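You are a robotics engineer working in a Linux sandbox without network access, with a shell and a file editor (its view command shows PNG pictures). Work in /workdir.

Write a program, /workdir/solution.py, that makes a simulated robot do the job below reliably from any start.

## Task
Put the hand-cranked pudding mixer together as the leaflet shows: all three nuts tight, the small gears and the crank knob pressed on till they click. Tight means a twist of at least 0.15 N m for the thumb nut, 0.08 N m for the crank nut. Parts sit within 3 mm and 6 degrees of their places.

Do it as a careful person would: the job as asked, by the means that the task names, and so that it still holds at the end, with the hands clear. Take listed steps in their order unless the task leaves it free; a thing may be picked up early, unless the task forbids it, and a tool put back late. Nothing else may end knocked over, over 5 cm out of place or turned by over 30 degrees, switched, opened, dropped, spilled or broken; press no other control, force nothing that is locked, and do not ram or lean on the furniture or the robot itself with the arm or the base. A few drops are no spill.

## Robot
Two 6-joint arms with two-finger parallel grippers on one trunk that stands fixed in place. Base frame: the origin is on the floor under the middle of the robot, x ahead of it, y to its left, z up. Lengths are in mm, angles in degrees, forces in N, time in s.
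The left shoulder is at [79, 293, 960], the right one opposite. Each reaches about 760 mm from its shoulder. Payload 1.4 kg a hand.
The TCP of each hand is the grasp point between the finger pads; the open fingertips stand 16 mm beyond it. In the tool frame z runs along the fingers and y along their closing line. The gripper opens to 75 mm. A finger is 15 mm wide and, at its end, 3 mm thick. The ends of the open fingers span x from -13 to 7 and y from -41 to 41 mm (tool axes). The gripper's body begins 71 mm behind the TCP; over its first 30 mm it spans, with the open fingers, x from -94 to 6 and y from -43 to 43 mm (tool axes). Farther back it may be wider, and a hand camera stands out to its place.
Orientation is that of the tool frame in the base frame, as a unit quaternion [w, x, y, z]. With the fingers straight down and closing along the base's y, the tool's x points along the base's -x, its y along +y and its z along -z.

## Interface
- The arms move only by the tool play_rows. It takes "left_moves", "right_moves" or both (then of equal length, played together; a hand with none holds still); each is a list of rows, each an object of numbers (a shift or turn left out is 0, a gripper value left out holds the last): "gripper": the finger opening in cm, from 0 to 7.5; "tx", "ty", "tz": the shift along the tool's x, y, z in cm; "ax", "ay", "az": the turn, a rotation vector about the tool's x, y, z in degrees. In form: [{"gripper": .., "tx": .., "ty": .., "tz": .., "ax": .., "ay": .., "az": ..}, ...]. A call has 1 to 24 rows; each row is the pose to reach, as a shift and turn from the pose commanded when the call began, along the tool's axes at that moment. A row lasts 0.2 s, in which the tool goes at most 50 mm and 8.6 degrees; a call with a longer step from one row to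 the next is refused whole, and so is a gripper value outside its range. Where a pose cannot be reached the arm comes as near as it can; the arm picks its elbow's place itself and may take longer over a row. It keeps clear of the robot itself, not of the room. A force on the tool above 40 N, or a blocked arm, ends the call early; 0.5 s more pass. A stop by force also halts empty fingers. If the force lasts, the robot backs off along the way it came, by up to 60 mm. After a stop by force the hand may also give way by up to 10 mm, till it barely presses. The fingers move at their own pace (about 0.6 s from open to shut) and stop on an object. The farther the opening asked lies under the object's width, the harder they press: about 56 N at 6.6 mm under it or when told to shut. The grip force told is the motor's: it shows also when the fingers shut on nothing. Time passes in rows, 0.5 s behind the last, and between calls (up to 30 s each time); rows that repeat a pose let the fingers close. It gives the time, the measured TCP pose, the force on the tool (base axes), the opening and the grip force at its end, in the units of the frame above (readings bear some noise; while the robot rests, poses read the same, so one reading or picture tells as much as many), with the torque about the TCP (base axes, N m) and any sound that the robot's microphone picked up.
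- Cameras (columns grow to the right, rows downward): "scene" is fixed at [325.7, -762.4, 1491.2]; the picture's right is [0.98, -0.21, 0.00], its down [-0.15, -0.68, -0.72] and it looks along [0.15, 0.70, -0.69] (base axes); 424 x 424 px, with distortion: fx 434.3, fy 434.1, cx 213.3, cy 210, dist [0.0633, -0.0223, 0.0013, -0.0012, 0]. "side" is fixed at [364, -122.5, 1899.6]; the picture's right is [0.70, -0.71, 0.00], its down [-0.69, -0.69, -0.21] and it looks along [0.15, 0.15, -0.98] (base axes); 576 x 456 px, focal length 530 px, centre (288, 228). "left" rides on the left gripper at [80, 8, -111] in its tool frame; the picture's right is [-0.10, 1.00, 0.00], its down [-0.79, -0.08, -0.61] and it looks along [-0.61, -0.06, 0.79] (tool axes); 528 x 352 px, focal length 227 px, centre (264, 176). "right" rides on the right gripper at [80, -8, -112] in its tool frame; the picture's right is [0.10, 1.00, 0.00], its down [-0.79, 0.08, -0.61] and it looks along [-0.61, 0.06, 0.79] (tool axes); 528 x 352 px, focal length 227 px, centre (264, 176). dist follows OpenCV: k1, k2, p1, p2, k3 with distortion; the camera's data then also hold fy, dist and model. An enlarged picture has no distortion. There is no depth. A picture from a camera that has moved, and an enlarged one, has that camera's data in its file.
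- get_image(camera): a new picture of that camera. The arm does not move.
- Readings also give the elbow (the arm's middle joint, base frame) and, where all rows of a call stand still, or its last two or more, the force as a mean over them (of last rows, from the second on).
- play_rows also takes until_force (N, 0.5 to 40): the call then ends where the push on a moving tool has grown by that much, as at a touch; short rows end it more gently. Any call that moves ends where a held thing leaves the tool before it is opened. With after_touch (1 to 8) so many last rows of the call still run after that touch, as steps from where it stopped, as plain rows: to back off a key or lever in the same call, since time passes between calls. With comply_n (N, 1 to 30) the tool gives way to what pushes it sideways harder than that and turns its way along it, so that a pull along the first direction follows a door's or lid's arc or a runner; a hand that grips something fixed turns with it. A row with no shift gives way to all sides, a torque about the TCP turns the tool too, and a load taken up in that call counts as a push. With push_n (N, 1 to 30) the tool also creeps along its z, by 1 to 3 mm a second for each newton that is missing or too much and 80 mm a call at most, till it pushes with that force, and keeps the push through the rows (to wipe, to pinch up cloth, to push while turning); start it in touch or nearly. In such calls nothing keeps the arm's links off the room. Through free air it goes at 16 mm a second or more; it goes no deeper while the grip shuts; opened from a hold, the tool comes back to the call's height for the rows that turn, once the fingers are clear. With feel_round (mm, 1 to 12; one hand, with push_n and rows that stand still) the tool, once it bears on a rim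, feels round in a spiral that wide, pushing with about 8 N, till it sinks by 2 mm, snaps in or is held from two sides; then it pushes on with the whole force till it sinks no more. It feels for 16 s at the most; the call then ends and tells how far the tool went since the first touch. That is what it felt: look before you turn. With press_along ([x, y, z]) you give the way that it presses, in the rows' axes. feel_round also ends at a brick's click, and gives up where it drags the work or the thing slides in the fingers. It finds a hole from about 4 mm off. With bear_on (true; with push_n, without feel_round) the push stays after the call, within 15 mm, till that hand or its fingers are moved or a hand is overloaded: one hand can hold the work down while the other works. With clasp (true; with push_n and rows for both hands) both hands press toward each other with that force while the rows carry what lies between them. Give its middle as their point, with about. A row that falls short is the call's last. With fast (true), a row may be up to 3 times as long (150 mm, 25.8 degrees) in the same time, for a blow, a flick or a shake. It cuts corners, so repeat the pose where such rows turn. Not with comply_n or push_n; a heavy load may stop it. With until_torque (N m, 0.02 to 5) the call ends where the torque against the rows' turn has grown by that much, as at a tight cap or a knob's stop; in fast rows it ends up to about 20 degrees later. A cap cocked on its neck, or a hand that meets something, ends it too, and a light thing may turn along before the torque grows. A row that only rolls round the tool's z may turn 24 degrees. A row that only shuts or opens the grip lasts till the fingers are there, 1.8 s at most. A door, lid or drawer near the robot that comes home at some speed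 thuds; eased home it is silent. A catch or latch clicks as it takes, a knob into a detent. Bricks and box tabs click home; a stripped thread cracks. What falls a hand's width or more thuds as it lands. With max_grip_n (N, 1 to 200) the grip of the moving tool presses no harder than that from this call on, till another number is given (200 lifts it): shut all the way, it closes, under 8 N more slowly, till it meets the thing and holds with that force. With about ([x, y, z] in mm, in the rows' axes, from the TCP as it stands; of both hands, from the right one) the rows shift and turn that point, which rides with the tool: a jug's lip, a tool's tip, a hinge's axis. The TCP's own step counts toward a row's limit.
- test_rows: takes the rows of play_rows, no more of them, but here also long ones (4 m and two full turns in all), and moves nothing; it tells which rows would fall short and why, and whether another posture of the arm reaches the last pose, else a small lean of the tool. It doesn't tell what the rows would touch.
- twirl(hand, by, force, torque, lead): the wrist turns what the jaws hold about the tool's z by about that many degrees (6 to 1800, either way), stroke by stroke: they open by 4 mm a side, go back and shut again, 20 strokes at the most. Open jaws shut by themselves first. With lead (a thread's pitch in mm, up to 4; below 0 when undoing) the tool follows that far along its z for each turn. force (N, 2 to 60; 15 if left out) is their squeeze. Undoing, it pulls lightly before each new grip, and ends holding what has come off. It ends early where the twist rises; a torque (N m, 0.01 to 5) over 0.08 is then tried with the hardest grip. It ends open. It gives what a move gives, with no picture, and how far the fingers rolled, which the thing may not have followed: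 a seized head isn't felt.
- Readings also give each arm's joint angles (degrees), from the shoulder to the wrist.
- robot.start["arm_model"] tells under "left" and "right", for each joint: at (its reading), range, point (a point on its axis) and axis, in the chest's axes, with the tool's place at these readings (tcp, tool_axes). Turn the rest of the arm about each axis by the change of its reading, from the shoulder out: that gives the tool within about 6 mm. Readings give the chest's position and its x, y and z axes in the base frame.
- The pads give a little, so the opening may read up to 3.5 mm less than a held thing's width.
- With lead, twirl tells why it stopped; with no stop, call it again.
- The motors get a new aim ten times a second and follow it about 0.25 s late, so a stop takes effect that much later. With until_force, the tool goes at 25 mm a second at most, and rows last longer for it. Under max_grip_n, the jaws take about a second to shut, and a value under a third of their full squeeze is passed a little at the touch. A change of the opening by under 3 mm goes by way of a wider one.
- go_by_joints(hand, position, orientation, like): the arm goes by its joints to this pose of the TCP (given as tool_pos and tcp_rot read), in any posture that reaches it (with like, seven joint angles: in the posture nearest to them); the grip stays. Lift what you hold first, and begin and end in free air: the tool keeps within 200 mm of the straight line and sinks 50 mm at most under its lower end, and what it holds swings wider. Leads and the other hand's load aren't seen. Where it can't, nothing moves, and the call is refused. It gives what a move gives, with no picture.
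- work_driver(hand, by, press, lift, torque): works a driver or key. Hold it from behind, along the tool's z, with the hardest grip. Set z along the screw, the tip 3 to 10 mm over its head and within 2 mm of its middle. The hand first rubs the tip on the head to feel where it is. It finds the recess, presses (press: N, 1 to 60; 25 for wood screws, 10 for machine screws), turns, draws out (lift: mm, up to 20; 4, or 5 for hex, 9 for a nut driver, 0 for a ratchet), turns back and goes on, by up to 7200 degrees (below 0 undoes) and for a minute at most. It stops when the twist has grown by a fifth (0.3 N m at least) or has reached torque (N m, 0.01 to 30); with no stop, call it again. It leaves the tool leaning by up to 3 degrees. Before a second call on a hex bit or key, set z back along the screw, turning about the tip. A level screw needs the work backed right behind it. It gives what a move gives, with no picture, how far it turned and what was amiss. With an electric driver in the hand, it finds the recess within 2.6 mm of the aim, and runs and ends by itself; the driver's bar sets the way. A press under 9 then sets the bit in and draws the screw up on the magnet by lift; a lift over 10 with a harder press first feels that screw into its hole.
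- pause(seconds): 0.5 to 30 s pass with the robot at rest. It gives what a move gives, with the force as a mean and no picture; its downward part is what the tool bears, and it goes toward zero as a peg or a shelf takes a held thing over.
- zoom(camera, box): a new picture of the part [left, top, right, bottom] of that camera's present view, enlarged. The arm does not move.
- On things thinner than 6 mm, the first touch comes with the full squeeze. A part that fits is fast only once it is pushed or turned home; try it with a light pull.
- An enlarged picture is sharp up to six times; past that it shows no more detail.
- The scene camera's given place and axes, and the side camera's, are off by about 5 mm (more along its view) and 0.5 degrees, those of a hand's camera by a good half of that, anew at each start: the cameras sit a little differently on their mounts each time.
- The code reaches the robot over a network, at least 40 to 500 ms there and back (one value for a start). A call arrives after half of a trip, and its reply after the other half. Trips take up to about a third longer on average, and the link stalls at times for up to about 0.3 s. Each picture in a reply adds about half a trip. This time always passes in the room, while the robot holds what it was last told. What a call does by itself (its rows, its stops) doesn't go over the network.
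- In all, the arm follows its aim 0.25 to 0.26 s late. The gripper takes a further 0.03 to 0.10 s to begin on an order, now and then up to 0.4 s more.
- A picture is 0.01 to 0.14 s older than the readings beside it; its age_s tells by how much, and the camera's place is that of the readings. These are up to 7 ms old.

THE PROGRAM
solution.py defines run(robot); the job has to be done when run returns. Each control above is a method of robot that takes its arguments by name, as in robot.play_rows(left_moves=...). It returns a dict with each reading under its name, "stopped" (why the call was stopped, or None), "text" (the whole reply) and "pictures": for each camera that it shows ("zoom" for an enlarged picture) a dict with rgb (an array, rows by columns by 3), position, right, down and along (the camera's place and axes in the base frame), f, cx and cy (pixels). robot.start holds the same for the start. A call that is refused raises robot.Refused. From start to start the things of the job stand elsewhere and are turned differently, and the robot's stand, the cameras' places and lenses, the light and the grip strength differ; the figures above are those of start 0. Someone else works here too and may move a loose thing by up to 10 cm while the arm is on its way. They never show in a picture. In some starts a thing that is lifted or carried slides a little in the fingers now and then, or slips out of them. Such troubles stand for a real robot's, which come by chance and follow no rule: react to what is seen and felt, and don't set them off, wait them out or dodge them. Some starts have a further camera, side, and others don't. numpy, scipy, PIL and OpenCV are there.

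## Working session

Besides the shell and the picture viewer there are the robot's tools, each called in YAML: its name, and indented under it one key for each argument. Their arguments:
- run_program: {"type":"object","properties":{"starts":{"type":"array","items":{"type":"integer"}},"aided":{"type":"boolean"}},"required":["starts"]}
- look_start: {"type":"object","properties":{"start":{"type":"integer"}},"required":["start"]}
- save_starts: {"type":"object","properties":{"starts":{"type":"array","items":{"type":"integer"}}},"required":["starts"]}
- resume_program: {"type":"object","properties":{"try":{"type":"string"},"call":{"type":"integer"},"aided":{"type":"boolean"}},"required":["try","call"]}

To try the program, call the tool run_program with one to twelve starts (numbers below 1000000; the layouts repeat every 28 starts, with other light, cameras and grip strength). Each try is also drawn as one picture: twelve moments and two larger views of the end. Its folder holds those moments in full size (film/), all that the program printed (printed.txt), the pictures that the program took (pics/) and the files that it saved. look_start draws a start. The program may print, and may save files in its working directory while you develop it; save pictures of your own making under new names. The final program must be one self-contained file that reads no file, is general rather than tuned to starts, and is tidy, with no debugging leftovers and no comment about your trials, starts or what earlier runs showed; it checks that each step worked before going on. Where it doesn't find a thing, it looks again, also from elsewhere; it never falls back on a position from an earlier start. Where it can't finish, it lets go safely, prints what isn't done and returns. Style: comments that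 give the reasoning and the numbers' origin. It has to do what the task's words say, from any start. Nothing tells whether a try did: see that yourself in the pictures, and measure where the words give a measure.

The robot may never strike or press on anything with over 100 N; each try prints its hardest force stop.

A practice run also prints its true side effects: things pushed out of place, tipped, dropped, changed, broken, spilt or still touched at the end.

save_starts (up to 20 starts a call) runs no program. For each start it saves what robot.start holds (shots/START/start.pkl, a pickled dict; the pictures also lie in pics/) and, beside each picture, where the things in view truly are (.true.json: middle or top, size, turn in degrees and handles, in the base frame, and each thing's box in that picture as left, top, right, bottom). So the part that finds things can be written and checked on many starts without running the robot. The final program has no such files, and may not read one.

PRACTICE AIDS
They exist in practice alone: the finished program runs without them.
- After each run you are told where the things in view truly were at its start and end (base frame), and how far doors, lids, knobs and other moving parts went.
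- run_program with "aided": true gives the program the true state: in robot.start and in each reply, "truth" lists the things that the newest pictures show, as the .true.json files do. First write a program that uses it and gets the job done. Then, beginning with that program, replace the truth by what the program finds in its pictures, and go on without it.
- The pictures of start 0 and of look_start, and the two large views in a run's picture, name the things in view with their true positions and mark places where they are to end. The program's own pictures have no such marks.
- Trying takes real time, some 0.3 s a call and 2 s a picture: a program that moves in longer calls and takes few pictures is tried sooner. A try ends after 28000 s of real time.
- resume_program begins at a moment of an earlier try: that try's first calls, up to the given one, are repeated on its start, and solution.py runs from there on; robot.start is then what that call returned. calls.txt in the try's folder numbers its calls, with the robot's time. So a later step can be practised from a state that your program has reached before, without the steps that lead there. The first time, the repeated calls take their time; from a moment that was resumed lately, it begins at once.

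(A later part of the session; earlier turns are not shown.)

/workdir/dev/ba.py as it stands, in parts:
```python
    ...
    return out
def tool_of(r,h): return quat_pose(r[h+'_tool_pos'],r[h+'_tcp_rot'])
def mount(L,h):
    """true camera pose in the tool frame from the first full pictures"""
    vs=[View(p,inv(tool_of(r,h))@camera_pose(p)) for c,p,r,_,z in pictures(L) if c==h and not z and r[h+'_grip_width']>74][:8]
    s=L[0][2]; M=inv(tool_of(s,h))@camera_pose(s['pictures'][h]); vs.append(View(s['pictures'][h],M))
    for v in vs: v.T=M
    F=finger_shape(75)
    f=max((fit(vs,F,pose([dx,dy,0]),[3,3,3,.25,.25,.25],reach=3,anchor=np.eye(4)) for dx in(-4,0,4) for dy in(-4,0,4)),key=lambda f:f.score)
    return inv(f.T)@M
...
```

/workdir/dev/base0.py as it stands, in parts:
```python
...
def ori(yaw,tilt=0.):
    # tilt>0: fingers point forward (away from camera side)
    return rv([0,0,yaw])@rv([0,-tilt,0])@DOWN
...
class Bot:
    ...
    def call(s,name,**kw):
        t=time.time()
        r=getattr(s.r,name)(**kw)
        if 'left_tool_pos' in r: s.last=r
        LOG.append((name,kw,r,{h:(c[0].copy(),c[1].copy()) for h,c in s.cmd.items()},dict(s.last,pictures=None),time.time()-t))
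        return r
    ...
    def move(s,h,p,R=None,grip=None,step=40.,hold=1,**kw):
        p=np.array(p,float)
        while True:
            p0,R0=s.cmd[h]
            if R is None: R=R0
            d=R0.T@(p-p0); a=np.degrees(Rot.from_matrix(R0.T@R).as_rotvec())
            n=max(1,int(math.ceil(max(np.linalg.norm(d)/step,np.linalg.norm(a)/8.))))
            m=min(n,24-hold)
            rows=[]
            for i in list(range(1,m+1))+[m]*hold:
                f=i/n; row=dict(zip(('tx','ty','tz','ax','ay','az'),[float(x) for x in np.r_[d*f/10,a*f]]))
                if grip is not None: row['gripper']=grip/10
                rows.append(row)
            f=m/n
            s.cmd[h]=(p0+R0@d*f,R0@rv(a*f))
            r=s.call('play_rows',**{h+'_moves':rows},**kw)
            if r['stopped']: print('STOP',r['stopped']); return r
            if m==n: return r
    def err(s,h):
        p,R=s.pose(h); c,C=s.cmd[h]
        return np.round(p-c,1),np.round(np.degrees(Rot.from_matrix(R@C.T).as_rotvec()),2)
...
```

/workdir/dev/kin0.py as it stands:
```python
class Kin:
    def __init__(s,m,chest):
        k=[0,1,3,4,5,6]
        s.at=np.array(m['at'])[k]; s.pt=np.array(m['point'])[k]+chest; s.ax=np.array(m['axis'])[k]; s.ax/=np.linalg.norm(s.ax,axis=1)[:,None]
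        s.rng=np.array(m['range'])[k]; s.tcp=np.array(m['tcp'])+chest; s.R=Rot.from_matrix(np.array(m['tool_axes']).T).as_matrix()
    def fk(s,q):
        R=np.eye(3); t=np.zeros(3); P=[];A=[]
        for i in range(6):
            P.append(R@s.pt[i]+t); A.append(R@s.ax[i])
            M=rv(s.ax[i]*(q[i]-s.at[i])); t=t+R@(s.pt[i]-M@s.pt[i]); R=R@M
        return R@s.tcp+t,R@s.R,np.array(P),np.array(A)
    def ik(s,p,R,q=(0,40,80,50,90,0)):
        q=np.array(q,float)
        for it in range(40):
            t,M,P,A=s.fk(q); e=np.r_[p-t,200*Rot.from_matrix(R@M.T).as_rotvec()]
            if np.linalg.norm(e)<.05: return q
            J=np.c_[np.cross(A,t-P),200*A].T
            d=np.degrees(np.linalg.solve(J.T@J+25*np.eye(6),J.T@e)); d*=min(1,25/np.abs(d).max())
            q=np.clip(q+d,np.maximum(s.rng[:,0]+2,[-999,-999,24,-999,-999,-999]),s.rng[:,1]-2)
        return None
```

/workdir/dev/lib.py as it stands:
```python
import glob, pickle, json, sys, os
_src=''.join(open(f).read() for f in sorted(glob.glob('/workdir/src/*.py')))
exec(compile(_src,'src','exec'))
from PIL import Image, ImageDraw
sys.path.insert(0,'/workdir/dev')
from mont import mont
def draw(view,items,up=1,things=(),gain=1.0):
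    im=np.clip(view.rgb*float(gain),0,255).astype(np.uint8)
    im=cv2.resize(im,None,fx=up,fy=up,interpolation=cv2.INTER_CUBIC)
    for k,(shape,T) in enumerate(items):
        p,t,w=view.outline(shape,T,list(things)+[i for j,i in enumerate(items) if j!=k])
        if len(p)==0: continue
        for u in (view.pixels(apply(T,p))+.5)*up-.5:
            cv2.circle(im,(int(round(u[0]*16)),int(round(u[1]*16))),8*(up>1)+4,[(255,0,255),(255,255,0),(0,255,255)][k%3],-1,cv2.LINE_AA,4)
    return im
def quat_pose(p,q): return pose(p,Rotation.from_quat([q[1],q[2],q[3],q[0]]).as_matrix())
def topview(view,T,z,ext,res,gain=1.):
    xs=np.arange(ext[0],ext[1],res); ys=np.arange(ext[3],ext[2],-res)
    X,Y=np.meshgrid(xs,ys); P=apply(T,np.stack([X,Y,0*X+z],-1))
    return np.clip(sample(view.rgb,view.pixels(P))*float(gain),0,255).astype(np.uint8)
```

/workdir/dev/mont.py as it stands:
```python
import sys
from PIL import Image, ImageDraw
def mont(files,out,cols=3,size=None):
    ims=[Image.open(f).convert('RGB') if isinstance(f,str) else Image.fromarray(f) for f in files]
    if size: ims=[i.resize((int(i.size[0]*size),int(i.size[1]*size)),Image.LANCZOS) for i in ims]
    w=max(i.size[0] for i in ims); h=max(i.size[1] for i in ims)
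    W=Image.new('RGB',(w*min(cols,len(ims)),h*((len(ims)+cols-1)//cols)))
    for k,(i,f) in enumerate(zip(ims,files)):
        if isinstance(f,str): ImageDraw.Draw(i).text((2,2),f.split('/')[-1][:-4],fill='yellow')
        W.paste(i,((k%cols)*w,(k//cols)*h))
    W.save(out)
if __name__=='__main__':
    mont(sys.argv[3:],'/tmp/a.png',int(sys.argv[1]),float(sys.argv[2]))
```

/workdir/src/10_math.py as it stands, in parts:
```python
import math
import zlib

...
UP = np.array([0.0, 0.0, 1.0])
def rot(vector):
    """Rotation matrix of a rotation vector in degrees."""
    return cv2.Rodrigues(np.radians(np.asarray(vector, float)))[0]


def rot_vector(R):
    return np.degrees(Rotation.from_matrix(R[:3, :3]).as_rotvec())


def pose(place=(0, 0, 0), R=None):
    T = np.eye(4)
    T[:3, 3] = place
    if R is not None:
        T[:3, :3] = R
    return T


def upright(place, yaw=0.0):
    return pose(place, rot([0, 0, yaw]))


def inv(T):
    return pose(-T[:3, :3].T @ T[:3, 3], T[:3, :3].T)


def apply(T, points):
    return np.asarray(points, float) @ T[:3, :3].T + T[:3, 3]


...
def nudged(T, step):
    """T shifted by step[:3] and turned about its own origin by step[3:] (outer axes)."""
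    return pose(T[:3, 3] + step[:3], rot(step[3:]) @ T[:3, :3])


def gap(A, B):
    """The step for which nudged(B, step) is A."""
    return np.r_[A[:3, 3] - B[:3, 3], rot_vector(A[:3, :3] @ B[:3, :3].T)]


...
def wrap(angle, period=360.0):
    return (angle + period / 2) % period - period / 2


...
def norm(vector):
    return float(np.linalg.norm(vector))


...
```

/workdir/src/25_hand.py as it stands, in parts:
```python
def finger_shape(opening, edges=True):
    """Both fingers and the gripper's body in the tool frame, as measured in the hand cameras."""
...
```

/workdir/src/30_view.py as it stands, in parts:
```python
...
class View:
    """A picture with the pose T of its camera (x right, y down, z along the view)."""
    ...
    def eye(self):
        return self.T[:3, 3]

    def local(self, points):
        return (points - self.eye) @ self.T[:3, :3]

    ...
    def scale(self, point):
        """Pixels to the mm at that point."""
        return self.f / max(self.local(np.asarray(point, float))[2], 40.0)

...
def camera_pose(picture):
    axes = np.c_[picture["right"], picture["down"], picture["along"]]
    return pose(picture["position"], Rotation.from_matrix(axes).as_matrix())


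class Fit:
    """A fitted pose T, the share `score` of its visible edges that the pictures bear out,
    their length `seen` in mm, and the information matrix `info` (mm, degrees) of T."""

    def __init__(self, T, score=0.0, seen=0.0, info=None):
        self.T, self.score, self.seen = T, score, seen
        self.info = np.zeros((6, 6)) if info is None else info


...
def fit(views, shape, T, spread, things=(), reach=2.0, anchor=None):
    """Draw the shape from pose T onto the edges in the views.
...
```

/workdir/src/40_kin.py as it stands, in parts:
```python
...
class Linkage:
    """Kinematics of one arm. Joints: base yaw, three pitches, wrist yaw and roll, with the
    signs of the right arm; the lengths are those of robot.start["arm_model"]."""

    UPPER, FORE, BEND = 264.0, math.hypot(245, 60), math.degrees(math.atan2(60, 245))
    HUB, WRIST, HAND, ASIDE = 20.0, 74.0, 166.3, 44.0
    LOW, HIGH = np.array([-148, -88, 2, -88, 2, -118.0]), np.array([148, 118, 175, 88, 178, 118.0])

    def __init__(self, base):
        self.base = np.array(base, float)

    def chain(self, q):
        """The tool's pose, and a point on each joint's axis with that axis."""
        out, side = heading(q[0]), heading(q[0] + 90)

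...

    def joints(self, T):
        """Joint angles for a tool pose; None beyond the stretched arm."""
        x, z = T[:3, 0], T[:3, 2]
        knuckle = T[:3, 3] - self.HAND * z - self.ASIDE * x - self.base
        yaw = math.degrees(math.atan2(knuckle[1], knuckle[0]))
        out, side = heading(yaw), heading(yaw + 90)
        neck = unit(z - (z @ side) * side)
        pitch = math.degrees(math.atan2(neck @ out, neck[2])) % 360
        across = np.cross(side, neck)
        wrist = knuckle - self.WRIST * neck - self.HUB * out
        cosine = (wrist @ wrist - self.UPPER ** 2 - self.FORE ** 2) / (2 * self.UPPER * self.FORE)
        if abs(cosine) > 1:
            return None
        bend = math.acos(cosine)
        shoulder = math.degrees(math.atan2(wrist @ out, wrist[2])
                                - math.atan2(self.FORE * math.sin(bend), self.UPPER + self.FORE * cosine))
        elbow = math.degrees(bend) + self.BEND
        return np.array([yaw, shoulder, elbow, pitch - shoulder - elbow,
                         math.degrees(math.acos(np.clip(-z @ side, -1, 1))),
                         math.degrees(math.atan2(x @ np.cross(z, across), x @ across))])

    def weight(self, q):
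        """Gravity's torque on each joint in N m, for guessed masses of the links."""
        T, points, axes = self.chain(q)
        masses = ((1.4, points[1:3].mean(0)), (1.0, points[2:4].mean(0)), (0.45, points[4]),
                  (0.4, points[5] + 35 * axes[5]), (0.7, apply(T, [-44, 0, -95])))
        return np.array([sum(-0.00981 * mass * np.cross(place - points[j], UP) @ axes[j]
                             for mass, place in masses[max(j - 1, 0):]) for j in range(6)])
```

```bash
cd /workdir; cat > /tmp/m.py <<'E'
exec(open('/workdir/dev/lib.py').read())
np.set_printoptions(suppress=True,linewidth=250,precision=2)
G=pickle.load(open('/tmp/cal3.pkl','rb'))
def truly(lk,q,w,e):
    T,P,A=lk.chain(q+e[6:12]+e[12:18]*w)
    T=nudged(T,np.r_[e[30:36]@A,e[24:30]@A])
    return nudged(pose(lk.base),e[:6])@pose(-lk.base)@T@pose(e[21:24],rot(e[18:21]))
def test(sig,mean,verbose=False):
    tot=0; R=[]; E=[]; k=np.flatnonzero(sig); n=len(k)
    for s in (2,5,8,9,10,15):
      for h,sg in(('left',1),('right',-1)):
        lk=Linkage([60,300*sg,960]); g=[x for x in G if x['s']==s and x['h']==h]
        t=g[0]['truth']; B0=upright([*t['centre'][:2],720],t['yaw'])
        qs=[lk.joints(x['read']) for x in g]; ws=[lk.weight(q) for q in qs]
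        def full(p): e=mean.copy(); e[k]+=p[:n]*sig[k]; return e
        def res(p,raw=False):
            e=full(p); B=nudged(B0,np.r_[p[n:n+2]*.3,0,0,0,p[-1]*.3]); out=[]
            for x,q,w in zip(g,qs,ws):
                C=truly(lk,q,w,e)@x['M']; d=gap(C@x['Z'],B); d[5]=wrap(d[5],180); out.append(d)
            out=np.array(out)
            return out if raw else np.r_[(out/[.3,.3,.3,.05,.05,.05]).ravel(),p]
        r=least_squares(res,np.zeros(n+3)); tot+=r.cost; R.append(res(r.x,True)); E.append(full(r.x)[k])
        if verbose: print(s,h[0],E[-1],round(r.cost))
    print(round(tot),np.concatenate(R).std(0)); E=np.array(E); print(' mean',E.mean(0)); print(' sd',E.std(0))
    return R
mean=np.zeros(36)
def S(shift=0,tilt=0,tool=0,rot=0,ax=0): return np.r_[shift,shift,shift,tilt,tilt,0,2,2,2,4,4,4,0,.2,.2,.5,.7,0,.3,.3,0,tool,tool,tool,[rot]*6,[ax]*6]
for kw in (dict(tool=10),dict(rot=4),dict(shift=15,tilt=.7,tool=10),dict(shift=15,tilt=.7,rot=4),dict(shift=15,tilt=.7,tool=10,rot=4,ax=5)):
    print(kw); R=test(S(**kw),mean)
pickle.dump(R,open('/tmp/R.pkl','wb'))
print(R[0]); print(R[1][:10])
E
time python3 /tmp/m.py | cut -c1-300
```

```text
{'tool': 10}
8280 [0.78 1.11 0.84 0.15 0.1  0.14]
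 mean [-0.2  -0.17  0.17  0.34  0.42 -0.87  0.03 -0.01  0.32 -0.5  -0.06 -0.07 -0.1   0.31 -0.25]
 sd [0.66 1.17 1.74 2.44 1.31 2.42 0.04 0.18 0.15 0.32 0.22 0.08 0.62 0.62 1.29]
{'rot': 4}
7549 [0.76 1.1  0.8  0.14 0.08 0.15]
 mean [-0.31 -0.32  0.14  0.18  0.93 -0.78  0.03  0.02  0.29 -0.48 -0.08 -0.07  0.1   0.06  0.06  0.06  0.55 -0.04]
 sd [0.78 0.87 1.66 1.59 1.42 2.75 0.03 0.28 0.29 0.48 0.21 0.08 0.22 0.2  0.2  0.2  0.97 0.82]
{'shift': 15, 'tilt': 0.7, 'tool': 10}
2637 [0.58 0.82 0.39 0.05 0.05 0.11]
 mean [ 1.38  0.32 -2.55 -0.13 -0.83 -0.24  0.27 -0.16  0.55  0.59 -0.77  0.03  0.03  0.27 -0.84 -0.07  0.02 -0.61 -0.02 -0.92]
 sd [9.75 2.85 2.05 0.14 0.22 0.29 0.3  0.55 2.35 1.27 2.44 0.01 0.08 0.12 0.22 0.15 0.03 0.62 0.65 0.91]
{'shift': 15, 'tilt': 0.7, 'rot': 4}
2750 [0.58 0.85 0.39 0.06 0.05 0.11]
 mean [ 1.52 -0.06 -1.48 -0.11 -0.79 -0.25  0.18 -0.08  0.46  0.7  -0.81  0.04  0.03  0.3  -0.88 -0.06 -0.02  0.03  0.02  0.02  0.02  0.12  0.06]
 sd [9.62 3.17 2.32 0.15 0.24 0.33 0.33 0.81 2.42 1.34 2.69 0.01 0.13 0.14 0.28 0.16 0.04 0.14 0.08 0.08 0.08 0.22 0.87]
{'shift': 15, 'tilt': 0.7, 'tool': 10, 'rot': 4, 'ax': 5}
2524 [0.56 0.79 0.37 0.05 0.05 0.11]
 mean [ 1.64 -0.09 -2.3  -0.11 -0.82 -0.31  0.23 -0.08  0.28  0.65 -0.29  0.04  0.02  0.28 -0.84 -0.06  0.01 -0.52 -0.32 -0.75  0.09  0.09  0.09  0.09  0.07 -0.46 -0.26  0.23  0.23  0.23  1.14 -0.24]
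 sd [9.83 2.91 1.82 0.13 0.22 0.32 0.31 0.68 2.2  1.3  1.63 0.01 0.11 0.15 0.22 0.16 0.03 0.62 2.61 0.95 0.18 0.18 0.18 0.18 0.26 3.2  0.21 0.4  0.4  0.4  1.91 0.46]
[[-0.22 -0.74 -0.06 -0.02  0.01 -0.04]
 [ 0.65  1.59 -0.01  0.03 -0.06  0.16]
 [ 0.24  0.83 -0.08  0.   -0.01  0.07]
 [-0.7  -0.86 -0.15  0.03  0.03  0.01]
 [-0.2  -0.56 -0.18 -0.1  -0.01 -0.08]
 [ 0.42  0.12  0.76 -0.03 -0.1   0.03]
 [ 0.23  0.98 -0.05  0.03  0.06  0.11]
 [ 0.16  0.93 -0.1   0.05 -0.    0.25]
 [-0.16 -0.61 -0.5   0.02  0.03 -0.12]
 [-0.5  -0.78 -0.02 -0.06  0.01 -0.14]
 [ 0.31  0.9  -0.03  0.02  0.01  0.07]
 [-0.19 -0.14  0.17  0.03 -0.03  0.05]
 [-0.04 -0.38 -0.24 -0.03 -0.02  0.01]
 [ 0.4   0.3  -0.12  0.1  -0.01  0.02]
 [ 0.42  0.52  0.31 -0.04  0.    0.05]
 [-0.37 -0.87  0.6  -0.01  0.   -0.09]
 [ 0.29  0.84 -0.19  0.01 -0.    0.16]
 [-0.18 -0.84  0.19  0.04 -0.03 -0.15]
 [-0.55 -1.14 -0.   -0.01  0.02 -0.25]
 [ 0.15  0.32 -0.12  0.   -0.    0.08]
 [-0.31 -0.11 -0.19  0.02  0.06 -0.08]
 [ 0.16 -0.29  0.01 -0.1   0.04 -0.14]]
[[-0.33  0.04 -0.15 -0.09 -0.01 -0.04]
 [ 0.02  0.05 -0.42  0.06  0.06 -0.03]
 [ 0.46 -0.14  0.66  0.07 -0.   -0.06]
 [-1.07  0.9  -0.13  0.06  0.04  0.21]
 [ 0.41 -0.64 -0.41 -0.02  0.05 -0.09]
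 [ 1.58 -1.44  0.79  0.03 -0.08 -0.15]
 [-0.54  0.46 -0.51 -0.06 -0.01  0.07]
 [ 0.39 -0.86 -0.62 -0.08  0.05 -0.06]
 [ 0.15  0.02  0.15 -0.09 -0.03 -0.06]
 [-0.55  0.39 -0.08 -0.    0.05  0.01]]
real	0m45.301s
user	0m41.492s
sys	0m0.130s
```

```bash
cd /workdir; cat > /tmp/m.py <<'E'
exec(open('/workdir/dev/lib.py').read()); exec(open('/workdir/dev/ba.py').read())
np.set_printoptions(suppress=True,linewidth=250,precision=2)
G=pickle.load(open('/tmp/cal3.pkl','rb')); R=pickle.load(open('/tmp/R.pkl','rb')); k=0; rows=[]
for s in (2,5,8,9,10,15):
  L=pickle.load(open(f'/workdir/runs/006_start{s}/log.pkl','rb'))
  for h,sg in(('left',1),('right',-1)):
    lk=Linkage([60,300*sg,960]); g=[x for x in G if x['s']==s and x['h']==h]
    ii=[i for i,l in enumerate(L) if l[0]=='zoom' and l[1]['camera']==h]; prev=None
    for x,i,r in zip(g,ii,R[k]):
        q=lk.joints(x['read']); c=L[i][3][h]; qa=lk.joints(pose(*c)); rd=L[i][4]; q0=lk.joints(tool_of(rd,h))
        T,P,A=lk.chain(q); B=np.array(x['truth']['centre']); B[2]=720
        J=np.r_[np.radians(np.cross(A,B-P)).T,A.T]; W=1/np.array([.2,.2,.2,.05,.05,.05])
        dq=np.linalg.solve((J*W[:,None]).T@(J*W[:,None])+np.eye(6)/.15**2,(J*W[:,None]).T@(-r*W))
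        tau=np.cross(T[:3,3]-P,rd[h+'_contact_force'])/1000+rd[h+'_moment']; tau=(tau*A).sum(1)
        if prev is not None: rows.append(np.r_[dq,np.sign(q-prev),qa-q,q-q0,tau])
        prev=q
    k+=1
rows=np.array(rows)
for j in range(6):
    print(j,'sd',rows[:,j].std().round(3),[ (n,np.corrcoef(rows[:,j],rows[:,6*m+j])[0,1].round(2),np.polyfit(rows[:,6*m+j],rows[:,j],1)[0].round(3),rows[:,6*m+j].std().round(2)) for m,n in((1,'dir'),(2,'aim-read'),(3,'creep'),(4,'tau'))])
print(rows[:30,::6])
E
time python3 /tmp/m.py | sed 's/np.float64//g'| cut -c1-300
```

```text
0 sd 0.081 [('dir', (-0.3), (-0.024), (1.0)), ('aim-read', (-0.04), (-0.014), (0.22)), ('creep', (-0.03), (-0.029), (0.09)), ('tau', (0.12), (0.034), (0.28))]
1 sd 0.047 [('dir', (-0.28), (-0.013), (1.0)), ('aim-read', (-0.22), (-0.027), (0.39)), ('creep', (-0.03), (-0.008), (0.16)), ('tau', (-0.16), (-0.019), (0.39))]
2 sd 0.037 [('dir', (0.12), (0.004), (1.0)), ('aim-read', (0.04), (0.003), (0.59)), ('creep', (-0.09), (-0.012), (0.28)), ('tau', (-0.16), (-0.007), (0.84))]
3 sd 0.041 [('dir', (0.02), (0.001), (1.0)), ('aim-read', (0.06), (0.005), (0.46)), ('creep', (-0.01), (-0.002), (0.17)), ('tau', (0.18), (0.011), (0.67))]
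4 sd 0.054 [('dir', (0.42), (0.023), (1.0)), ('aim-read', (0.38), (0.066), (0.31)), ('creep', (-0.01), (-0.005), (0.07)), ('tau', (0.01), (0.005), (0.1))]
5 sd 0.06 [('dir', (-0.15), (-0.009), (1.0)), ('aim-read', (-0.18), (-0.026), (0.41)), ('creep', (-0.03), (-0.016), (0.1)), ('tau', (-0.03), (-0.02), (0.1))]
[[-0.11 -1.    0.05 -0.05 -0.1 ]
 [-0.09  1.    0.04  0.07 -0.52]
 [ 0.14 -1.   -0.94  0.04  0.05]
 [-0.   -1.    0.19 -0.1  -0.34]
 [-0.04  1.   -0.06  0.07 -0.07]
 [-0.09 -1.   -0.34  0.04 -0.41]
 [ 0.01 -1.   -0.3   0.16 -0.11]
 [ 0.06 -1.    0.46  0.07  0.04]
 [ 0.04  1.    0.14  0.13  0.47]
 [-0.08 -1.   -0.39  0.2   0.09]
 [ 0.06  1.   -0.17  0.18 -0.12]
 [ 0.03 -1.   -0.03 -0.08  0.1 ]
 [ 0.   -1.    0.02 -0.01  0.33]
 [-0.09 -1.   -0.12 -0.11  0.1 ]
 [ 0.08  1.   -0.05  0.09 -0.27]
 [-0.07 -1.   -0.26  0.12  0.  ]
 [ 0.1   1.   -0.12  0.05  0.36]
 [ 0.09 -1.   -0.16 -0.02  0.27]
 [-0.03  1.   -0.13  0.01 -0.56]
 [ 0.02 -1.    0.   -0.    0.44]
 [-0.06 -1.   -0.01  0.08 -0.22]
 [ 0.05  1.   -0.32  0.09  0.03]
 [ 0.06 -1.   -0.12  0.17 -0.18]
 [-0.08  1.   -0.08 -0.04 -0.03]
 [ 0.07 -1.   -0.04  0.15  0.44]
 [ 0.15 -1.   -0.32  0.04  0.02]
 [-0.08  1.   -0.6   0.28 -0.17]
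 [ 0.06 -1.   -0.12  0.12  0.39]
 [-0.07  1.   -0.39  0.23 -0.23]
 [-0.04 -1.   -0.03  0.17  0.07]]
real	0m0.861s
user	0m0.637s
sys	0m0.263s
```

```bash
cd /workdir; cat dev/base0.py dev/kin0.py - > solution.py <<'E'
def run(robot):
    b=Bot(robot); h='left'; out=[]
    def rec(tag):
        p,R=b.pose(h); out.append((tag,b.cmd[h][0].copy(),p,b.err(h)[1],b.last[h+'_contact_force'],b.last['time']))
    try:
        b.move('right',[230,-480,960],ori(-40))
        P=np.array([400,100,900.]); b.move(h,P+[0,0,40],ori(-20),grip=24); b.move(h,P); rec('arrive')
        for i in range(6): b.move(h,P,hold=0); rec('hold')
        for i in range(4): b.call('pause',seconds=1); rec('pause')
        for ax in range(3):
            for d in [1]*6+[-1]*6:
                P[ax]+=d*.7; b.move(h,P,hold=0); rec('step%d'%ax)
        for k,T in enumerate(([420,60,890],[380,120,900],[400,30,880],[440,150,900])):
            T=np.array(T,float); b.move(h,T+[0,0,30]); b.move(h,T); rec('go')
            for i in range(7):
                b.move(h,b.cmd[h][0]+.7*(T-b.pose(h)[0]),hold=0); rec('settle%d'%k)
            for i in range(3):
                b.move(h,b.cmd[h][0]+[0,0,-6],step=2); rec('down')
    finally: pickle.dump(out,open('out.pkl','wb'))
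E
```

```text
(no output)
```

run_program:
  starts: [2,5]
  aided: true

```text
start 2: the program ran to its end; ended at 105 s after 97 calls; force stops 0; side effects: none; picture: runs/008_start2/film.png
truly, at the start (base frame, mm): mixer bowl middle [549.0, 99.0, 776.0], turned -90.0 degrees; wire beater middle [616.0, -82.0, 772.0], turned -59.0 degrees; wire beater middle [322.0, -326.0, 776.0], turned -131.0 degrees; gear bridge middle [382.0, 428.0, 751.0], turned -85.0 degrees; large gear middle [673.0, -215.0, 737.0], turned -26.0 degrees; gear cover middle [442.0, -217.0, 735.0], turned 117.0 degrees; crank arm middle [591.0, -408.0, 731.0], turned -11.0 degrees; splash lid middle [476.0, 469.0, 738.0], turned -85.0 degrees; splash lid middle [574.0, 477.0, 738.0], turned -85.0 degrees; small gear middle [280.0, -150.0, 728.0], turned 27.0 degrees; small gear middle [375.0, 66.0, 728.0], turned -178.0 degrees; thumb nut middle [570.0, -307.0, 731.0], turned -76.0 degrees; thumb nut middle [308.0, -41.0, 727.0], turned 119.0 degrees; crank nut middle [304.0, 227.0, 726.0], turned 118.0 degrees; crank knob middle [383.0, 146.0, 738.0], turned -130.0 degrees; grey gear tray middle [448.0, -196.0, 732.0], turned -90.0 degrees
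truly, at the end (base frame, mm): mixer bowl middle [549.0, 99.0, 776.0], turned -90.0 degrees; wire beater middle [616.0, -82.0, 772.0], turned -59.0 degrees; wire beater middle [322.0, -326.0, 776.0], turned -131.0 degrees; gear bridge middle [382.0, 428.0, 751.0], turned -85.0 degrees; large gear middle [673.0, -215.0, 737.0], turned -26.0 degrees; gear cover middle [442.0, -217.0, 735.0], turned 117.0 degrees; crank arm middle [591.0, -408.0, 731.0], turned -11.0 degrees; splash lid middle [476.0, 469.0, 738.0], turned -85.0 degrees; splash lid middle [574.0, 477.0, 738.0], turned -85.0 degrees; small gear middle [280.0, -150.0, 728.0], turned 27.0 degrees; small gear middle [375.0, 66.0, 728.0], turned -178.0 degrees; thumb nut middle [570.0, -307.0, 731.0], turned -76.0 degrees; thumb nut middle [308.0, -41.0, 727.0], turned 119.0 degrees; crank nut middle [304.0, 227.0, 726.0], turned 118.0 degrees; crank knob middle [383.0, 146.0, 738.0], turned -130.0 degrees; grey lid tray middle [487.0, 437.0, 726.0], turned -85.0 degrees

start 5: the program ran to its end; ended at 100 s after 97 calls; force stops 0; side effects: none; picture: runs/008_start5/film.png
truly, at the start (base frame, mm): mixer bowl middle [540.0, 208.0, 776.0], turned -90.0 degrees; wire beater middle [625.0, -167.0, 772.0], turned 39.0 degrees; wire beater middle [537.0, -288.0, 772.0], turned -15.0 degrees; gear bridge middle [312.0, 511.0, 751.0], turned -90.0 degrees; large gear middle [386.0, 232.0, 737.0], turned 88.0 degrees; gear cover middle [448.0, -51.0, 735.0], turned -90.0 degrees; crank arm middle [446.0, -261.0, 731.0], turned 159.0 degrees; splash lid middle [409.0, 542.0, 738.0], turned -90.0 degrees; splash lid middle [507.0, 542.0, 738.0], turned -90.0 degrees; small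 gear middle [383.0, -58.0, 732.0], turned 97.0 degrees; small gear middle [400.0, 105.0, 728.0], turned 94.0 degrees; thumb nut middle [360.0, -204.0, 731.0], turned -86.0 degrees; thumb nut middle [300.0, 173.0, 727.0], turned 173.0 degrees; crank knob middle [400.0, 288.0, 738.0], turned 33.0 degrees; grey lid tray middle [417.0, 510.0, 726.0], turned -90.0 degrees; grey gear tray middle [448.0, -96.0, 732.0], turned -90.0 degrees
truly, at the end (base frame, mm): mixer bowl middle [540.0, 208.0, 776.0], turned -90.0 degrees; wire beater middle [625.0, -167.0, 772.0], turned 39.0 degrees; wire beater middle [537.0, -288.0, 772.0], turned -15.0 degrees; gear bridge middle [312.0, 511.0, 751.0], turned -90.0 degrees; large gear middle [386.0, 232.0, 737.0], turned 88.0 degrees; gear cover middle [448.0, -51.0, 735.0], turned -90.0 degrees; crank arm middle [446.0, -261.0, 731.0], turned 159.0 degrees; splash lid middle [409.0, 542.0, 738.0], turned -90.0 degrees; splash lid middle [507.0, 542.0, 738.0], turned -90.0 degrees; small gear middle [383.0, -58.0, 732.0], turned 97.0 degrees; small gear middle [400.0, 105.0, 728.0], turned 94.0 degrees; thumb nut middle [360.0, -204.0, 731.0], turned -86.0 degrees; thumb nut middle [300.0, 173.0, 727.0], turned 173.0 degrees; crank knob middle [400.0, 288.0, 738.0], turned 33.0 degrees; grey gear tray middle [448.0, -96.0, 732.0], turned -90.0 degrees; mixer leaflet middle [785.0, 308.0, 853.0], turned -83.0 degrees
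```

```bash
cd /workdir; python3 - <<'E'
import pickle,numpy as np
np.set_printoptions(suppress=True,precision=1)
A=[pickle.load(open(f'runs/008_start{s}/out.pkl','rb')) for s in(2,5)]
for a,b in zip(*A):
    print(a[0][:5].ljust(5),*[f"|{' '.join('%.1f'%v for v in x[1])} > {' '.join('%.1f'%v for v in x[2])}" if x is a or a[0][0] in 'sd' and a[0][:4]!='step' else f"| {' '.join('%.1f'%v for v in x[2])}" for x in (a,b)])
E
```

```text
arriv |400.0 100.0 900.0 > 400.1 100.3 902.0 | 397.9 99.6 901.7
hold  |400.0 100.0 900.0 > 400.1 100.4 902.0 | 397.6 99.7 901.4
hold  |400.0 100.0 900.0 > 400.1 100.4 901.9 | 397.6 99.7 901.3
hold  |400.0 100.0 900.0 > 400.0 100.4 901.9 | 397.6 99.8 901.3
hold  |400.0 100.0 900.0 > 400.0 100.4 901.9 | 397.6 99.8 901.3
hold  |400.0 100.0 900.0 > 400.0 100.4 901.8 | 397.6 99.8 901.2
hold  |400.0 100.0 900.0 > 400.0 100.5 901.8 | 397.6 99.8 901.2
pause |400.0 100.0 900.0 > 399.6 100.4 901.1 | 397.5 99.9 901.2
pause |400.0 100.0 900.0 > 399.5 100.4 901.0 | 397.3 99.9 901.0
pause |400.0 100.0 900.0 > 399.5 100.4 901.0 | 397.3 99.9 901.0
pause |400.0 100.0 900.0 > 399.4 100.5 900.9 | 397.3 99.9 900.9
step0 |400.7 100.0 900.0 > 401.1 100.2 901.6 | 397.7 100.4 900.7
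step0 |401.4 100.0 900.0 > 401.9 99.9 901.5 | 399.9 99.5 900.7
step0 |402.1 100.0 900.0 > 402.9 99.5 901.2 | 401.4 99.7 900.6
step0 |402.8 100.0 900.0 > 402.9 99.5 901.2 | 402.7 98.9 901.1
step0 |403.5 100.0 900.0 > 404.6 98.9 900.9 | 403.9 99.4 900.6
step0 |404.2 100.0 900.0 > 404.7 98.9 900.9 | 405.0 98.1 900.1
step0 |403.5 100.0 900.0 > 403.9 99.5 900.2 | 404.5 98.5 899.9
step0 |402.8 100.0 900.0 > 403.7 99.6 900.1 | 402.7 99.5 898.7
step0 |402.1 100.0 900.0 > 402.3 99.9 899.1 | 401.5 99.2 898.3
step0 |401.4 100.0 900.0 > 402.0 99.8 899.1 | 400.6 99.5 898.4
step0 |400.7 100.0 900.0 > 401.9 99.8 899.1 | 399.9 99.7 898.5
step0 |400.0 100.0 900.0 > 399.9 101.0 899.6 | 398.8 99.7 899.1
step1 |400.0 100.7 900.0 > 399.0 101.3 899.4 | 398.7 100.2 898.8
step1 |400.0 101.4 900.0 > 398.9 101.3 899.4 | 398.6 100.7 898.8
step1 |400.0 102.1 900.0 > 399.1 101.8 899.4 | 398.1 102.2 898.7
step1 |400.0 102.8 900.0 > 399.3 102.1 899.5 | 398.2 102.2 898.8
step1 |400.0 103.5 900.0 > 399.1 102.4 899.4 | 398.5 102.7 898.8
step1 |400.0 104.2 900.0 > 399.8 103.8 898.7 | 399.1 103.8 898.8
step1 |400.0 103.5 900.0 > 399.7 103.3 899.0 | 398.8 103.4 898.7
step1 |400.0 102.8 900.0 > 400.1 102.9 899.7 | 398.8 103.3 898.8
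step1 |400.0 102.1 900.0 > 400.0 102.8 899.9 | 398.2 103.2 898.6
step1 |400.0 101.4 900.0 > 400.4 101.8 900.1 | 398.2 103.1 898.7
step1 |400.0 100.7 900.0 > 400.4 101.0 900.4 | 398.9 101.8 899.2
step1 |400.0 100.0 900.0 > 400.9 101.1 900.3 | 399.5 100.9 899.7
step2 |400.0 100.0 900.7 > 400.8 101.2 900.5 | 401.1 100.0 901.4
step2 |400.0 100.0 901.4 > 400.2 100.4 900.9 | 400.9 99.7 901.5
step2 |400.0 100.0 902.1 > 399.9 100.3 900.9 | 400.9 99.7 901.5
step2 |400.0 100.0 902.8 > 400.7 99.7 902.3 | 400.4 100.1 902.0
step2 |400.0 100.0 903.5 > 400.5 100.1 902.2 | 400.5 100.1 902.1
step2 |400.0 100.0 904.2 > 400.3 99.9 902.7 | 400.3 99.8 903.2
step2 |400.0 100.0 903.5 > 400.7 100.0 902.8 | 400.0 100.1 902.7
step2 |400.0 100.0 902.8 > 400.6 100.0 902.5 | 400.2 100.5 902.5
step2 |400.0 100.0 902.1 > 400.6 100.0 902.6 | 400.3 100.3 902.1
step2 |400.0 100.0 901.4 > 400.7 100.1 902.3 | 400.2 100.3 902.2
step2 |400.0 100.0 900.7 > 400.4 100.6 901.3 | 399.8 100.2 901.6
step2 |400.0 100.0 900.0 > 399.8 101.0 899.9 | 399.9 100.1 901.3
go    |420.0 60.0 890.0 > 419.3 61.5 889.1 | 419.1 59.5 889.7
settl |420.5 59.0 890.6 > 421.8 59.3 892.2 |420.6 60.4 890.2 > 419.7 59.9 890.1
settl |419.2 59.4 889.1 > 419.3 60.2 889.3 |420.8 60.4 890.1 > 419.6 59.8 890.0
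settl |419.7 59.3 889.6 > 419.5 59.8 889.3 |421.1 60.6 890.1 > 419.9 60.4 889.2
settl |420.1 59.4 890.1 > 420.9 58.6 890.9 |421.2 60.3 890.7 > 420.4 60.0 889.7
settl |419.4 60.4 889.4 > 420.7 59.3 890.4 |420.9 60.3 890.9 > 420.4 60.0 889.8
settl |419.0 60.9 889.2 > 417.9 61.5 889.3 |420.6 60.3 891.0 > 420.4 60.1 890.0
settl |420.4 59.9 889.6 > 420.0 60.0 890.9 |420.4 60.2 891.0 > 420.4 60.1 890.0
down  |420.4 59.9 883.6 > 420.0 60.2 885.5 |420.4 60.2 885.0 > 419.2 60.4 883.8
down  |420.4 59.9 877.6 > 420.1 60.1 879.2 |420.4 60.2 879.0 > 419.5 60.8 878.7
down  |420.4 59.9 871.6 > 420.0 59.7 873.3 |420.4 60.2 873.0 > 419.9 61.0 873.3
go    |380.0 120.0 900.0 > 378.8 119.0 901.1 | 380.1 120.1 901.0
settl |380.8 120.7 899.2 > 379.3 119.7 900.6 |379.9 119.9 899.3 > 380.0 120.1 901.0
settl |381.3 120.9 898.8 > 380.0 121.2 900.5 |379.9 119.9 898.6 > 380.0 120.8 899.8
settl |381.3 120.1 898.5 > 380.4 120.4 899.8 |379.9 119.3 898.7 > 379.6 120.0 899.8
settl |381.1 119.8 898.6 > 380.2 119.7 899.9 |380.2 119.3 898.9 > 379.9 119.6 899.6
settl |380.9 120.0 898.7 > 380.2 119.7 899.9 |380.3 119.6 899.2 > 380.0 119.6 899.6
settl |380.8 120.2 898.7 > 380.1 119.8 900.1 |380.3 119.9 899.4 > 380.3 120.0 899.8
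settl |380.7 120.3 898.7 > 380.1 119.8 900.1 |380.1 119.9 899.6 > 379.8 120.2 899.4
down  |380.7 120.3 892.7 > 379.8 120.7 894.1 |380.1 119.9 893.6 > 379.0 120.5 894.2
down  |380.7 120.3 886.7 > 380.4 119.8 888.1 |380.1 119.9 887.6 > 378.3 120.3 888.4
down  |380.7 120.3 880.7 > 381.4 120.3 883.9 |380.1 119.9 881.6 > 379.3 119.8 883.2
go    |400.0 30.0 880.0 > 399.4 27.8 879.2 | 399.5 30.1 881.5
settl |400.4 31.5 880.6 > 399.5 30.1 879.3 |400.4 29.9 879.0 > 399.6 30.0 880.7
settl |400.8 31.5 881.0 > 400.2 30.9 879.8 |400.6 29.9 878.5 > 399.7 30.0 880.3
settl |400.6 30.8 881.2 > 400.2 30.6 879.7 |400.8 29.9 878.3 > 399.7 30.0 880.3
settl |400.5 30.4 881.4 > 399.9 29.9 880.3 |401.1 29.9 878.0 > 400.8 30.4 879.4
settl |400.6 30.5 881.2 > 399.9 30.4 879.8 |400.5 29.7 878.5 > 400.4 29.5 879.5
settl |400.6 30.2 881.3 > 399.9 30.4 879.9 |400.2 30.0 878.8 > 399.8 29.7 878.8
settl |400.7 29.9 881.4 > 400.0 30.4 879.9 |400.4 30.2 879.7 > 400.4 29.8 879.2
down  |400.7 29.9 875.4 > 399.5 29.8 875.1 |400.4 30.2 873.7 > 399.5 29.7 874.7
down  |400.7 29.9 869.4 > 400.5 29.1 871.6 |400.4 30.2 867.7 > 400.8 29.5 869.3
down  |400.7 29.9 863.4 > 399.8 30.7 863.8 |400.4 30.2 861.7 > 399.9 29.3 862.6
go    |440.0 150.0 900.0 > 438.0 150.7 897.7 | 439.5 150.8 899.9
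settl |441.4 149.5 901.6 > 441.1 150.3 900.5 |440.4 149.4 900.1 > 440.5 149.6 901.4
settl |440.6 149.3 901.3 > 440.8 149.8 900.8 |440.0 149.7 899.1 > 439.7 149.6 899.7
settl |440.1 149.4 900.7 > 440.5 150.3 900.4 |440.2 150.0 899.3 > 439.6 149.7 899.7
settl |439.7 149.2 900.4 > 440.2 149.8 900.4 |440.5 150.2 899.5 > 440.6 149.7 900.4
settl |439.6 149.4 900.1 > 440.2 149.8 900.4 |440.1 150.4 899.2 > 440.7 149.9 900.4
settl |439.4 149.5 899.9 > 440.3 150.3 899.8 |439.6 150.5 898.9 > 439.3 150.4 899.0
settl |439.2 149.3 900.0 > 440.2 150.3 899.9 |440.1 150.2 899.6 > 439.8 150.0 899.9
down  |439.2 149.3 894.0 > 436.5 151.0 892.2 |440.1 150.2 893.6 > 439.0 150.4 892.9
down  |439.2 149.3 888.0 > 438.5 150.2 888.9 |440.1 150.2 887.6 > 439.7 150.3 888.7
down  |439.2 149.3 882.0 > 438.2 150.3 883.0 |440.1 150.2 881.6 > 439.9 150.2 882.7
```

```bash
cd /workdir; sed -i '/^import zlib$/d' src/10_math.py
cat > src/50_arm.py <<'E'
# ======================================================================================
# An arm: where it truly is by its readings, its moves and its camera
# ======================================================================================

class Trouble(Exception):
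    """A step did not go as it should."""


class Arm:
    """Poses are true ones in the table's frame, unless they are called `read` or `aim`."""

    # What lies between readings and truth: shift (mm) and tilt of the arm's base, the joints'
    # offsets, their sag per N m of gravity, a turn of the tool (degrees). The first row is the
    # usual value on this type of arm, the second how much it varies.
    USUAL = np.array([0, 0, 0, 0, -0.8, 0, 0, 0, 0, 0, 0, 0, 0, 0.03, 0.02, 0.3, -0.85, 0, 0, 0, 0.0])
    VARIES = np.array([12, 6, 5, 0.3, 0.35, 0.01, 0.7, 0.7, 1, 3, 2.5, 3.5, 0.01, 0.02, 0.08, 0.12, 0.3, 0.01,
                       0.15, 0.1, 0.01])
    PLAY = np.array([0.11, 0.05, 0.04, 0.04, 0.06, 0.06])       # slack in the joints, degrees

    def __init__(self, robot, name):
        self.robot, self.name = robot, name
        model, chest = robot.start["arm_model"][name], np.round(robot.start["chest position"])
        self.linkage = Linkage(chest + [*model["point"][0][:2], model["point"][1][2]])
        self.side = 1 if name == "left" else -1
        self.errors, self.doubt = self.USUAL.copy(), np.diag(self.VARIES ** 2)
        self.take(robot.start)
        self.aim = self.read
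        self.told_mounts = [inv(self.read) @ camera_pose(robot.start["pictures"][name])]
        self.mount = self.told_mount = self.told_mounts[0]      # the camera in the tool's frame
        self.camera = View(robot.start["pictures"][name])
        self.held, self.hold = None, None       # the thing in the fingers, and its pose there

    def take(self, reply):
        w, x, y, z = reply[self.name + "_tcp_rot"]
        self.read = pose(reply[self.name + "_tool_pos"], Rotation.from_quat([x, y, z, w]).as_matrix())
        self.opening = reply[self.name + "_grip_width"]
        self.force = np.array(reply[self.name + "_contact_force"], float)
        self.reply = reply

    def call(self, control, **arguments):
        self.take(getattr(self.robot, control)(**arguments))
        return self.reply

    # ---- readings and truth ----

    def base_error(self):
        return nudged(pose(self.linkage.base), self.errors[:6]) @ pose(-self.linkage.base)

    def model(self, q, point=None):
        """The true pose at the joint readings q. Given a point that rides with the tool, also
        how it shifts and turns with each of the errors."""
        weight = self.linkage.weight(q)
        T, points, axes = self.linkage.chain(q + self.errors[6:12] + self.errors[12:18] * weight)
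        B = self.base_error()
        T = B @ T @ pose(R=rot(self.errors[18:]))
        if point is None:
            return T
        points = np.r_[[B[:3] @ [*self.linkage.base, 1]] * 3, apply(B, points), [T[:3, 3]] * 3]
        axes = np.r_[np.eye(3), axes @ B[:3, :3].T, T[:3, :3].T]
        turns = np.c_[np.radians(np.cross(axes, point - points)), axes].T
        return T, np.c_[np.eye(6)[:, :3], turns[:, :9], turns[:, 3:9] * weight, turns[:, 9:]]

    def truly(self, read):
        return self.model(self.linkage.joints(read, nearest=True))

    @property
    def T(self):
        return self.truly(self.read)

    def joints_for(self, T, spare=2.0):
        """The joint readings at which the tool is truly at T; None if it can't get there."""
        q = self.linkage.joints(inv(self.base_error()) @ T @ pose(R=rot(-self.errors[18:])))
        if q is None:
            return None
        read = q - self.errors[6:12] - self.errors[12:18] * self.linkage.weight(q)
        return read if self.linkage.allows(q, spare) and self.linkage.allows(read, spare) else None

    def reading_for(self, T):
        q = self.joints_for(T, spare=0.0)
        if q is None:
            raise Trouble(f"the {self.name} arm can't reach {T[:3, 3].round()}")
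        return self.linkage.chain(q)[0]

    # ---- moves ----

    def play(self, aims, opening=None, **options):
        """Play poses (as read) as rows. Returns why the robot stopped early, if it did."""
        for first in range(0, len(aims), 24):
            rows = []
            for aim in aims[first:first + 24]:
                step = inv(self.aim) @ aim
                numbers = np.r_[step[:3, 3] / 10, rot_vector(step)].round(4).tolist()
                rows.append(dict(zip(("tx", "ty", "tz", "ax", "ay", "az"), numbers)))
                if opening is not None:
                    rows[-1]["gripper"] = float(opening) / 10
            stopped = self.call("play_rows", **{self.name + "_moves": rows}, **options)["stopped"]
            # After a stop, or when the robot has steered by itself, only the reading tells the aim.
            self.aim = self.read if stopped or "push_n" in options else aim
            if stopped:
                return stopped
        return None

    def line(self, aim, pace=30.0):
        """Rows from the present aim straight to another, `pace` mm or 7 degrees at a time."""
        step = gap(aim, self.aim)
        count = max(1, math.ceil(max(norm(step[:3]) / pace, norm(step[3:]) / 7.0)))
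        return [nudged(self.aim, step * (k + 1) / count) for k in range(count)]

    def follow(self, path, opening=None):
        """Go through a list of joint readings."""
        poses, aims = [self.linkage.chain(q)[0] for q in path], [self.aim]
        for T, after in zip(poses, poses[1:] + [None]):
            step = None if after is None else gap(after, aims[-1])
            if step is None or norm(step[:3]) > 44 or norm(step[3:]) > 8:       # a row's limits
                self.aim = aims[-1]
                aims += self.line(T, 44.0)
        self.aim = aims[0]
        stopped = self.play(aims[1:] + aims[-1:], opening)
        if stopped:
            raise Trouble(f"the {self.name} arm was stopped on its way: {stopped}")

    def move(self, T, pace=30.0, opening=None, **options):
        return self.play(self.line(self.reading_for(T), pace), opening, **options)

    def settle(self, T, within=0.5, tries=5):
        """Friction leaves the tool a millimetre or two off its aim: aim off till it reads right."""
        wanted = self.reading_for(T)
        for _ in range(tries):
            miss = gap(wanted, self.read)
            if norm(miss[:2]) < within and abs(miss[2]) < 2 * within and norm(miss[3:]) < 0.7:
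                break
            self.play(self.line(nudged(self.aim, miss * (0.7 if norm(miss[:3]) < 3 else 1))))

    def rest(self, seconds=0.5):
        self.call("pause", seconds=seconds)

    # ---- the camera ----

    def cover(self):
        """What rides with the camera and hides its view."""
        back = inv(self.mount)
        hand = [(finger_shape(self.opening, edges=False), back)]
        return hand + ([(self.held.shape, back @ self.hold)] if self.held else [])

    def picture(self, points=None, margin=0.0):
        """A view of the hand camera; given points, enlarged round them with `margin` mm to spare."""
        if points is None:
            picture = self.robot.get_image(camera=self.name)["pictures"][self.name]
        else:
            self.camera.T = self.T @ self.mount
            box = self.camera.frame(points, margin)
            picture = self.robot.zoom(camera=self.name, box=box)["pictures"]["zoom"]
        # The arm creeps after a move, and the picture's own data tell where to.
        self.told_camera = camera_pose(picture)
        self.read = self.told_camera @ inv(self.told_mount)
        return View(picture, self.T @ self.mount, self.cover())

    def compare_mount(self):
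        """Straight after a picture at rest: learn where the readings put the camera on the tool."""
        self.rest()
        self.told_mounts.append(inv(self.read) @ self.told_camera)
        steps = [gap(T, self.told_mounts[0]) for T in self.told_mounts]
        self.told_mount = nudged(self.told_mounts[0], np.median(steps, 0))

    def find_mount(self, views):
        """The camera sits some millimetres off its told place; the open fingers show by how much."""
        views = [view.moved(self.told_mount) for view in views]
        fingers, spread = finger_shape(self.opening), [3, 3, 3.5, 0.25, 0.25, 0.25]
        fits = [fit(views, fingers, pose([x, y, 0]), spread, reach=3, anchor=np.eye(4))
                for x in (-4, 0, 4) for y in (-4, 0, 4)]
        best = max(fits, key=lambda found: found.score)
        self.mount = inv(best.T) @ self.told_mount
        return best.score


def calibrate(arms, sightings, T):
    """Fit the arms' errors, and the pose T of one upright thing, to sightings of that thing.

    A sighting is (arm, joint readings, the thing's pose in the camera's frame, its covariance
    there). Returns the thing's pose and how many standard deviations each sighting is off."""
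    size = len(Arm.USUAL)
    weights = np.ones(len(sightings))
    for _ in range(6):
        H = np.diag(np.r_[np.tile(Arm.VARIES ** -2, len(arms)), 1e-4, 1e-4, 1e-4])
        b = H @ np.r_[np.concatenate([Arm.USUAL - arm.errors for arm in arms]), 0, 0, 0]
        misfits = []
        for (arm, q, seen, covariance), weight in zip(sightings, weights):
            tool, rates = arm.model(q, T[:3, 3])
            camera = tool @ arm.mount
            turn, slack = np.kron(np.eye(2), camera[:3, :3]), rates[:, 6:12] * Arm.PLAY
            info = np.linalg.inv(turn @ covariance @ turn.T + slack @ slack.T)
            J = np.zeros((6, len(b)))
            J[:, arms.index(arm) * size:][:, :size] = rates
            J[:, -3:] = -np.eye(6)[:, [0, 1, 5]]
            miss = gap(T, camera @ seen)
            H += weight * J.T @ info @ J
            b += weight * J.T @ info @ miss
            misfits.append(math.sqrt(miss @ info @ miss / 6))
        doubt = np.linalg.inv(H)
        step = doubt @ b
        for k, arm in enumerate(arms):
            own = slice(k * size, (k + 1) * size)
            arm.errors, arm.doubt = arm.errors + step[own], doubt[own, own]
        T = nudged(T, np.r_[step[-3:-1], 0, 0, 0, step[-1]])
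        if norm(step) < 3:      # once it has closed in, let outliers count less
            weights = 1 / (1 + (np.array(misfits) / 2.5) ** 2)
    return T, misfits


E
python3 - <<'E'
import re
p='/workdir/src/40_kin.py'; s=open(p).read()
s=s.replace('''    def joints(self, T):
        """Joint angles for a tool pose; None beyond the stretched arm."""''','''    def allows(self, q, spare):
        return bool((q > self.LOW + spare).all() and (q < self.HIGH - spare).all())

    def joints(self, T, nearest=False):
        """Joint angles for a tool pose; beyond the stretched arm None, or the nearest."""''')
s=s.replace('''        if abs(cosine) > 1:
            return None
''','''        if abs(cosine) > 1 and not nearest:
            return None
        cosine = np.clip(cosine, -1, 1)
''')
s=s.replace("LOW, HIGH = np.array([-148, -88, 2, -88, 2, -118.0]), np.array([148, 118, 175, 88, 178, 118.0])",
"# The joints' ranges; the elbow is kept from quite straight, where it could not be steered.\n    LOW, HIGH = np.array([-148, -88, 19, -88, 2, -118.0]), np.array([148, 118, 175, 88, 178, 118.0])")
open(p,'w').write(s)
p='/workdir/src/30_view.py'; s=open(p).read()
s=s.replace('''    def local(self, points):''','''    def moved(self, T):
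        """The same picture, taken as from another pose, with nothing known to hide it."""
        view = copy.copy(self)
        view.T, view.cover = T, []
        return view

    def frame(self, points, margin):
        """A box to enlarge that holds the points; six times is the most that gains detail."""
        pixels = self.pixels(points)
        low, high = pixels.min(0), pixels.max(0)
        share = ((high - low + 2 * margin * self.scale(np.mean(points, 0))) / self.size).max()
        size = np.round(self.size * np.clip(share, 1 / 6, 1))
        corner = np.clip(np.round((low + high - size) / 2), 0, self.size - size)
        return np.r_[corner, corner + size].astype(int).tolist()

    def local(self, points):''')
open(p,'w').write(s)
p='/workdir/src/10_math.py'; s=open(p).read()
s=s.replace("import math\n","import copy\nimport math\n"); open(p,'w').write(s)
E
python3 - <<'E'
exec(open('/workdir/dev/lib.py').read())
import timeit
lk=Linkage([60,300,960]); q=np.array([10,20,100,60,90,10.]); T=lk.chain(q)[0]
for n,f in(('chain',lambda:lk.chain(q)),('ik',lambda:lk.joints(T)),('weight',lambda:lk.weight(q)),('gap',lambda:gap(T,T)),('cross',lambda:np.cross(UP,UP))): print(n,timeit.timeit(f,number=300)/300*1e6)
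E
```

```text
chain 56.34637333362965
ik 50.38556666628816
weight 385.809543333077
gap 36.35529333375113
cross 14.067310000124658
```

```bash
cd /workdir; python3 - <<'E'
p='/workdir/src/40_kin.py'; s=open(p).read()
i=s.index("    def weight(self, q):")
s=s[:i]+'''    def weight(self, q):
        """Gravity's torque on each joint in N m."""
        T, points, axes = self.chain(q)
        places = [(points[1] + points[2]) / 2, (points[2] + points[3]) / 2, points[4],
                  points[5] + 35 * axes[5], apply(T, [-self.ASIDE, 0, -95])]
        moments = self.BORNE @ places - self.BORNE.sum(1)[:, None] * points
        return 0.00981 * (moments[:, 0] * axes[:, 1] - moments[:, 1] * axes[:, 0])


'''
s=s.replace('''
    def __init__(self, base):''','''    # The kg of each link that each joint bears: guesses, since the calibration scales the sag.
    BORNE = np.triu(np.tile([1.4, 1.0, 0.45, 0.4, 0.7], (6, 1)), -1)

    def __init__(self, base):''')
exec(open('/workdir/dev/lib.py').read())
lk=Linkage([60,300,960]); q=np.array([10,20,100,60,70,10.]); print(lk.weight(q))
open(p,'w').write(s)
exec(open('/workdir/dev/lib.py').read())
lk=Linkage([60,300,960]); print(lk.weight(q))
E
ls runs/007_start2/pics/*.png | tail -7; python3 dev/mont.py 2 1 $(ls runs/007_start2/pics/*.png | tail -7 | sed -n '1p;2p;5p;7p')
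```

```text
[ 0.00000000e+00  7.74906166e+00  4.87028495e+00 -1.53445357e-17
 -2.14431957e-01  2.26629235e-17]
[ 0.00000000e+00  7.74906166e+00  4.87028495e+00 -2.26538788e-16
 -2.14431957e-01  1.16536780e-16]
runs/007_start2/pics/070_right.png
runs/007_start2/pics/071_zoom.png
runs/007_start2/pics/073_right.png
runs/007_start2/pics/074_zoom.png
runs/007_start2/pics/077_right.png
runs/007_start2/pics/078_zoom.png
runs/007_start2/pics/081_zoom.png
```

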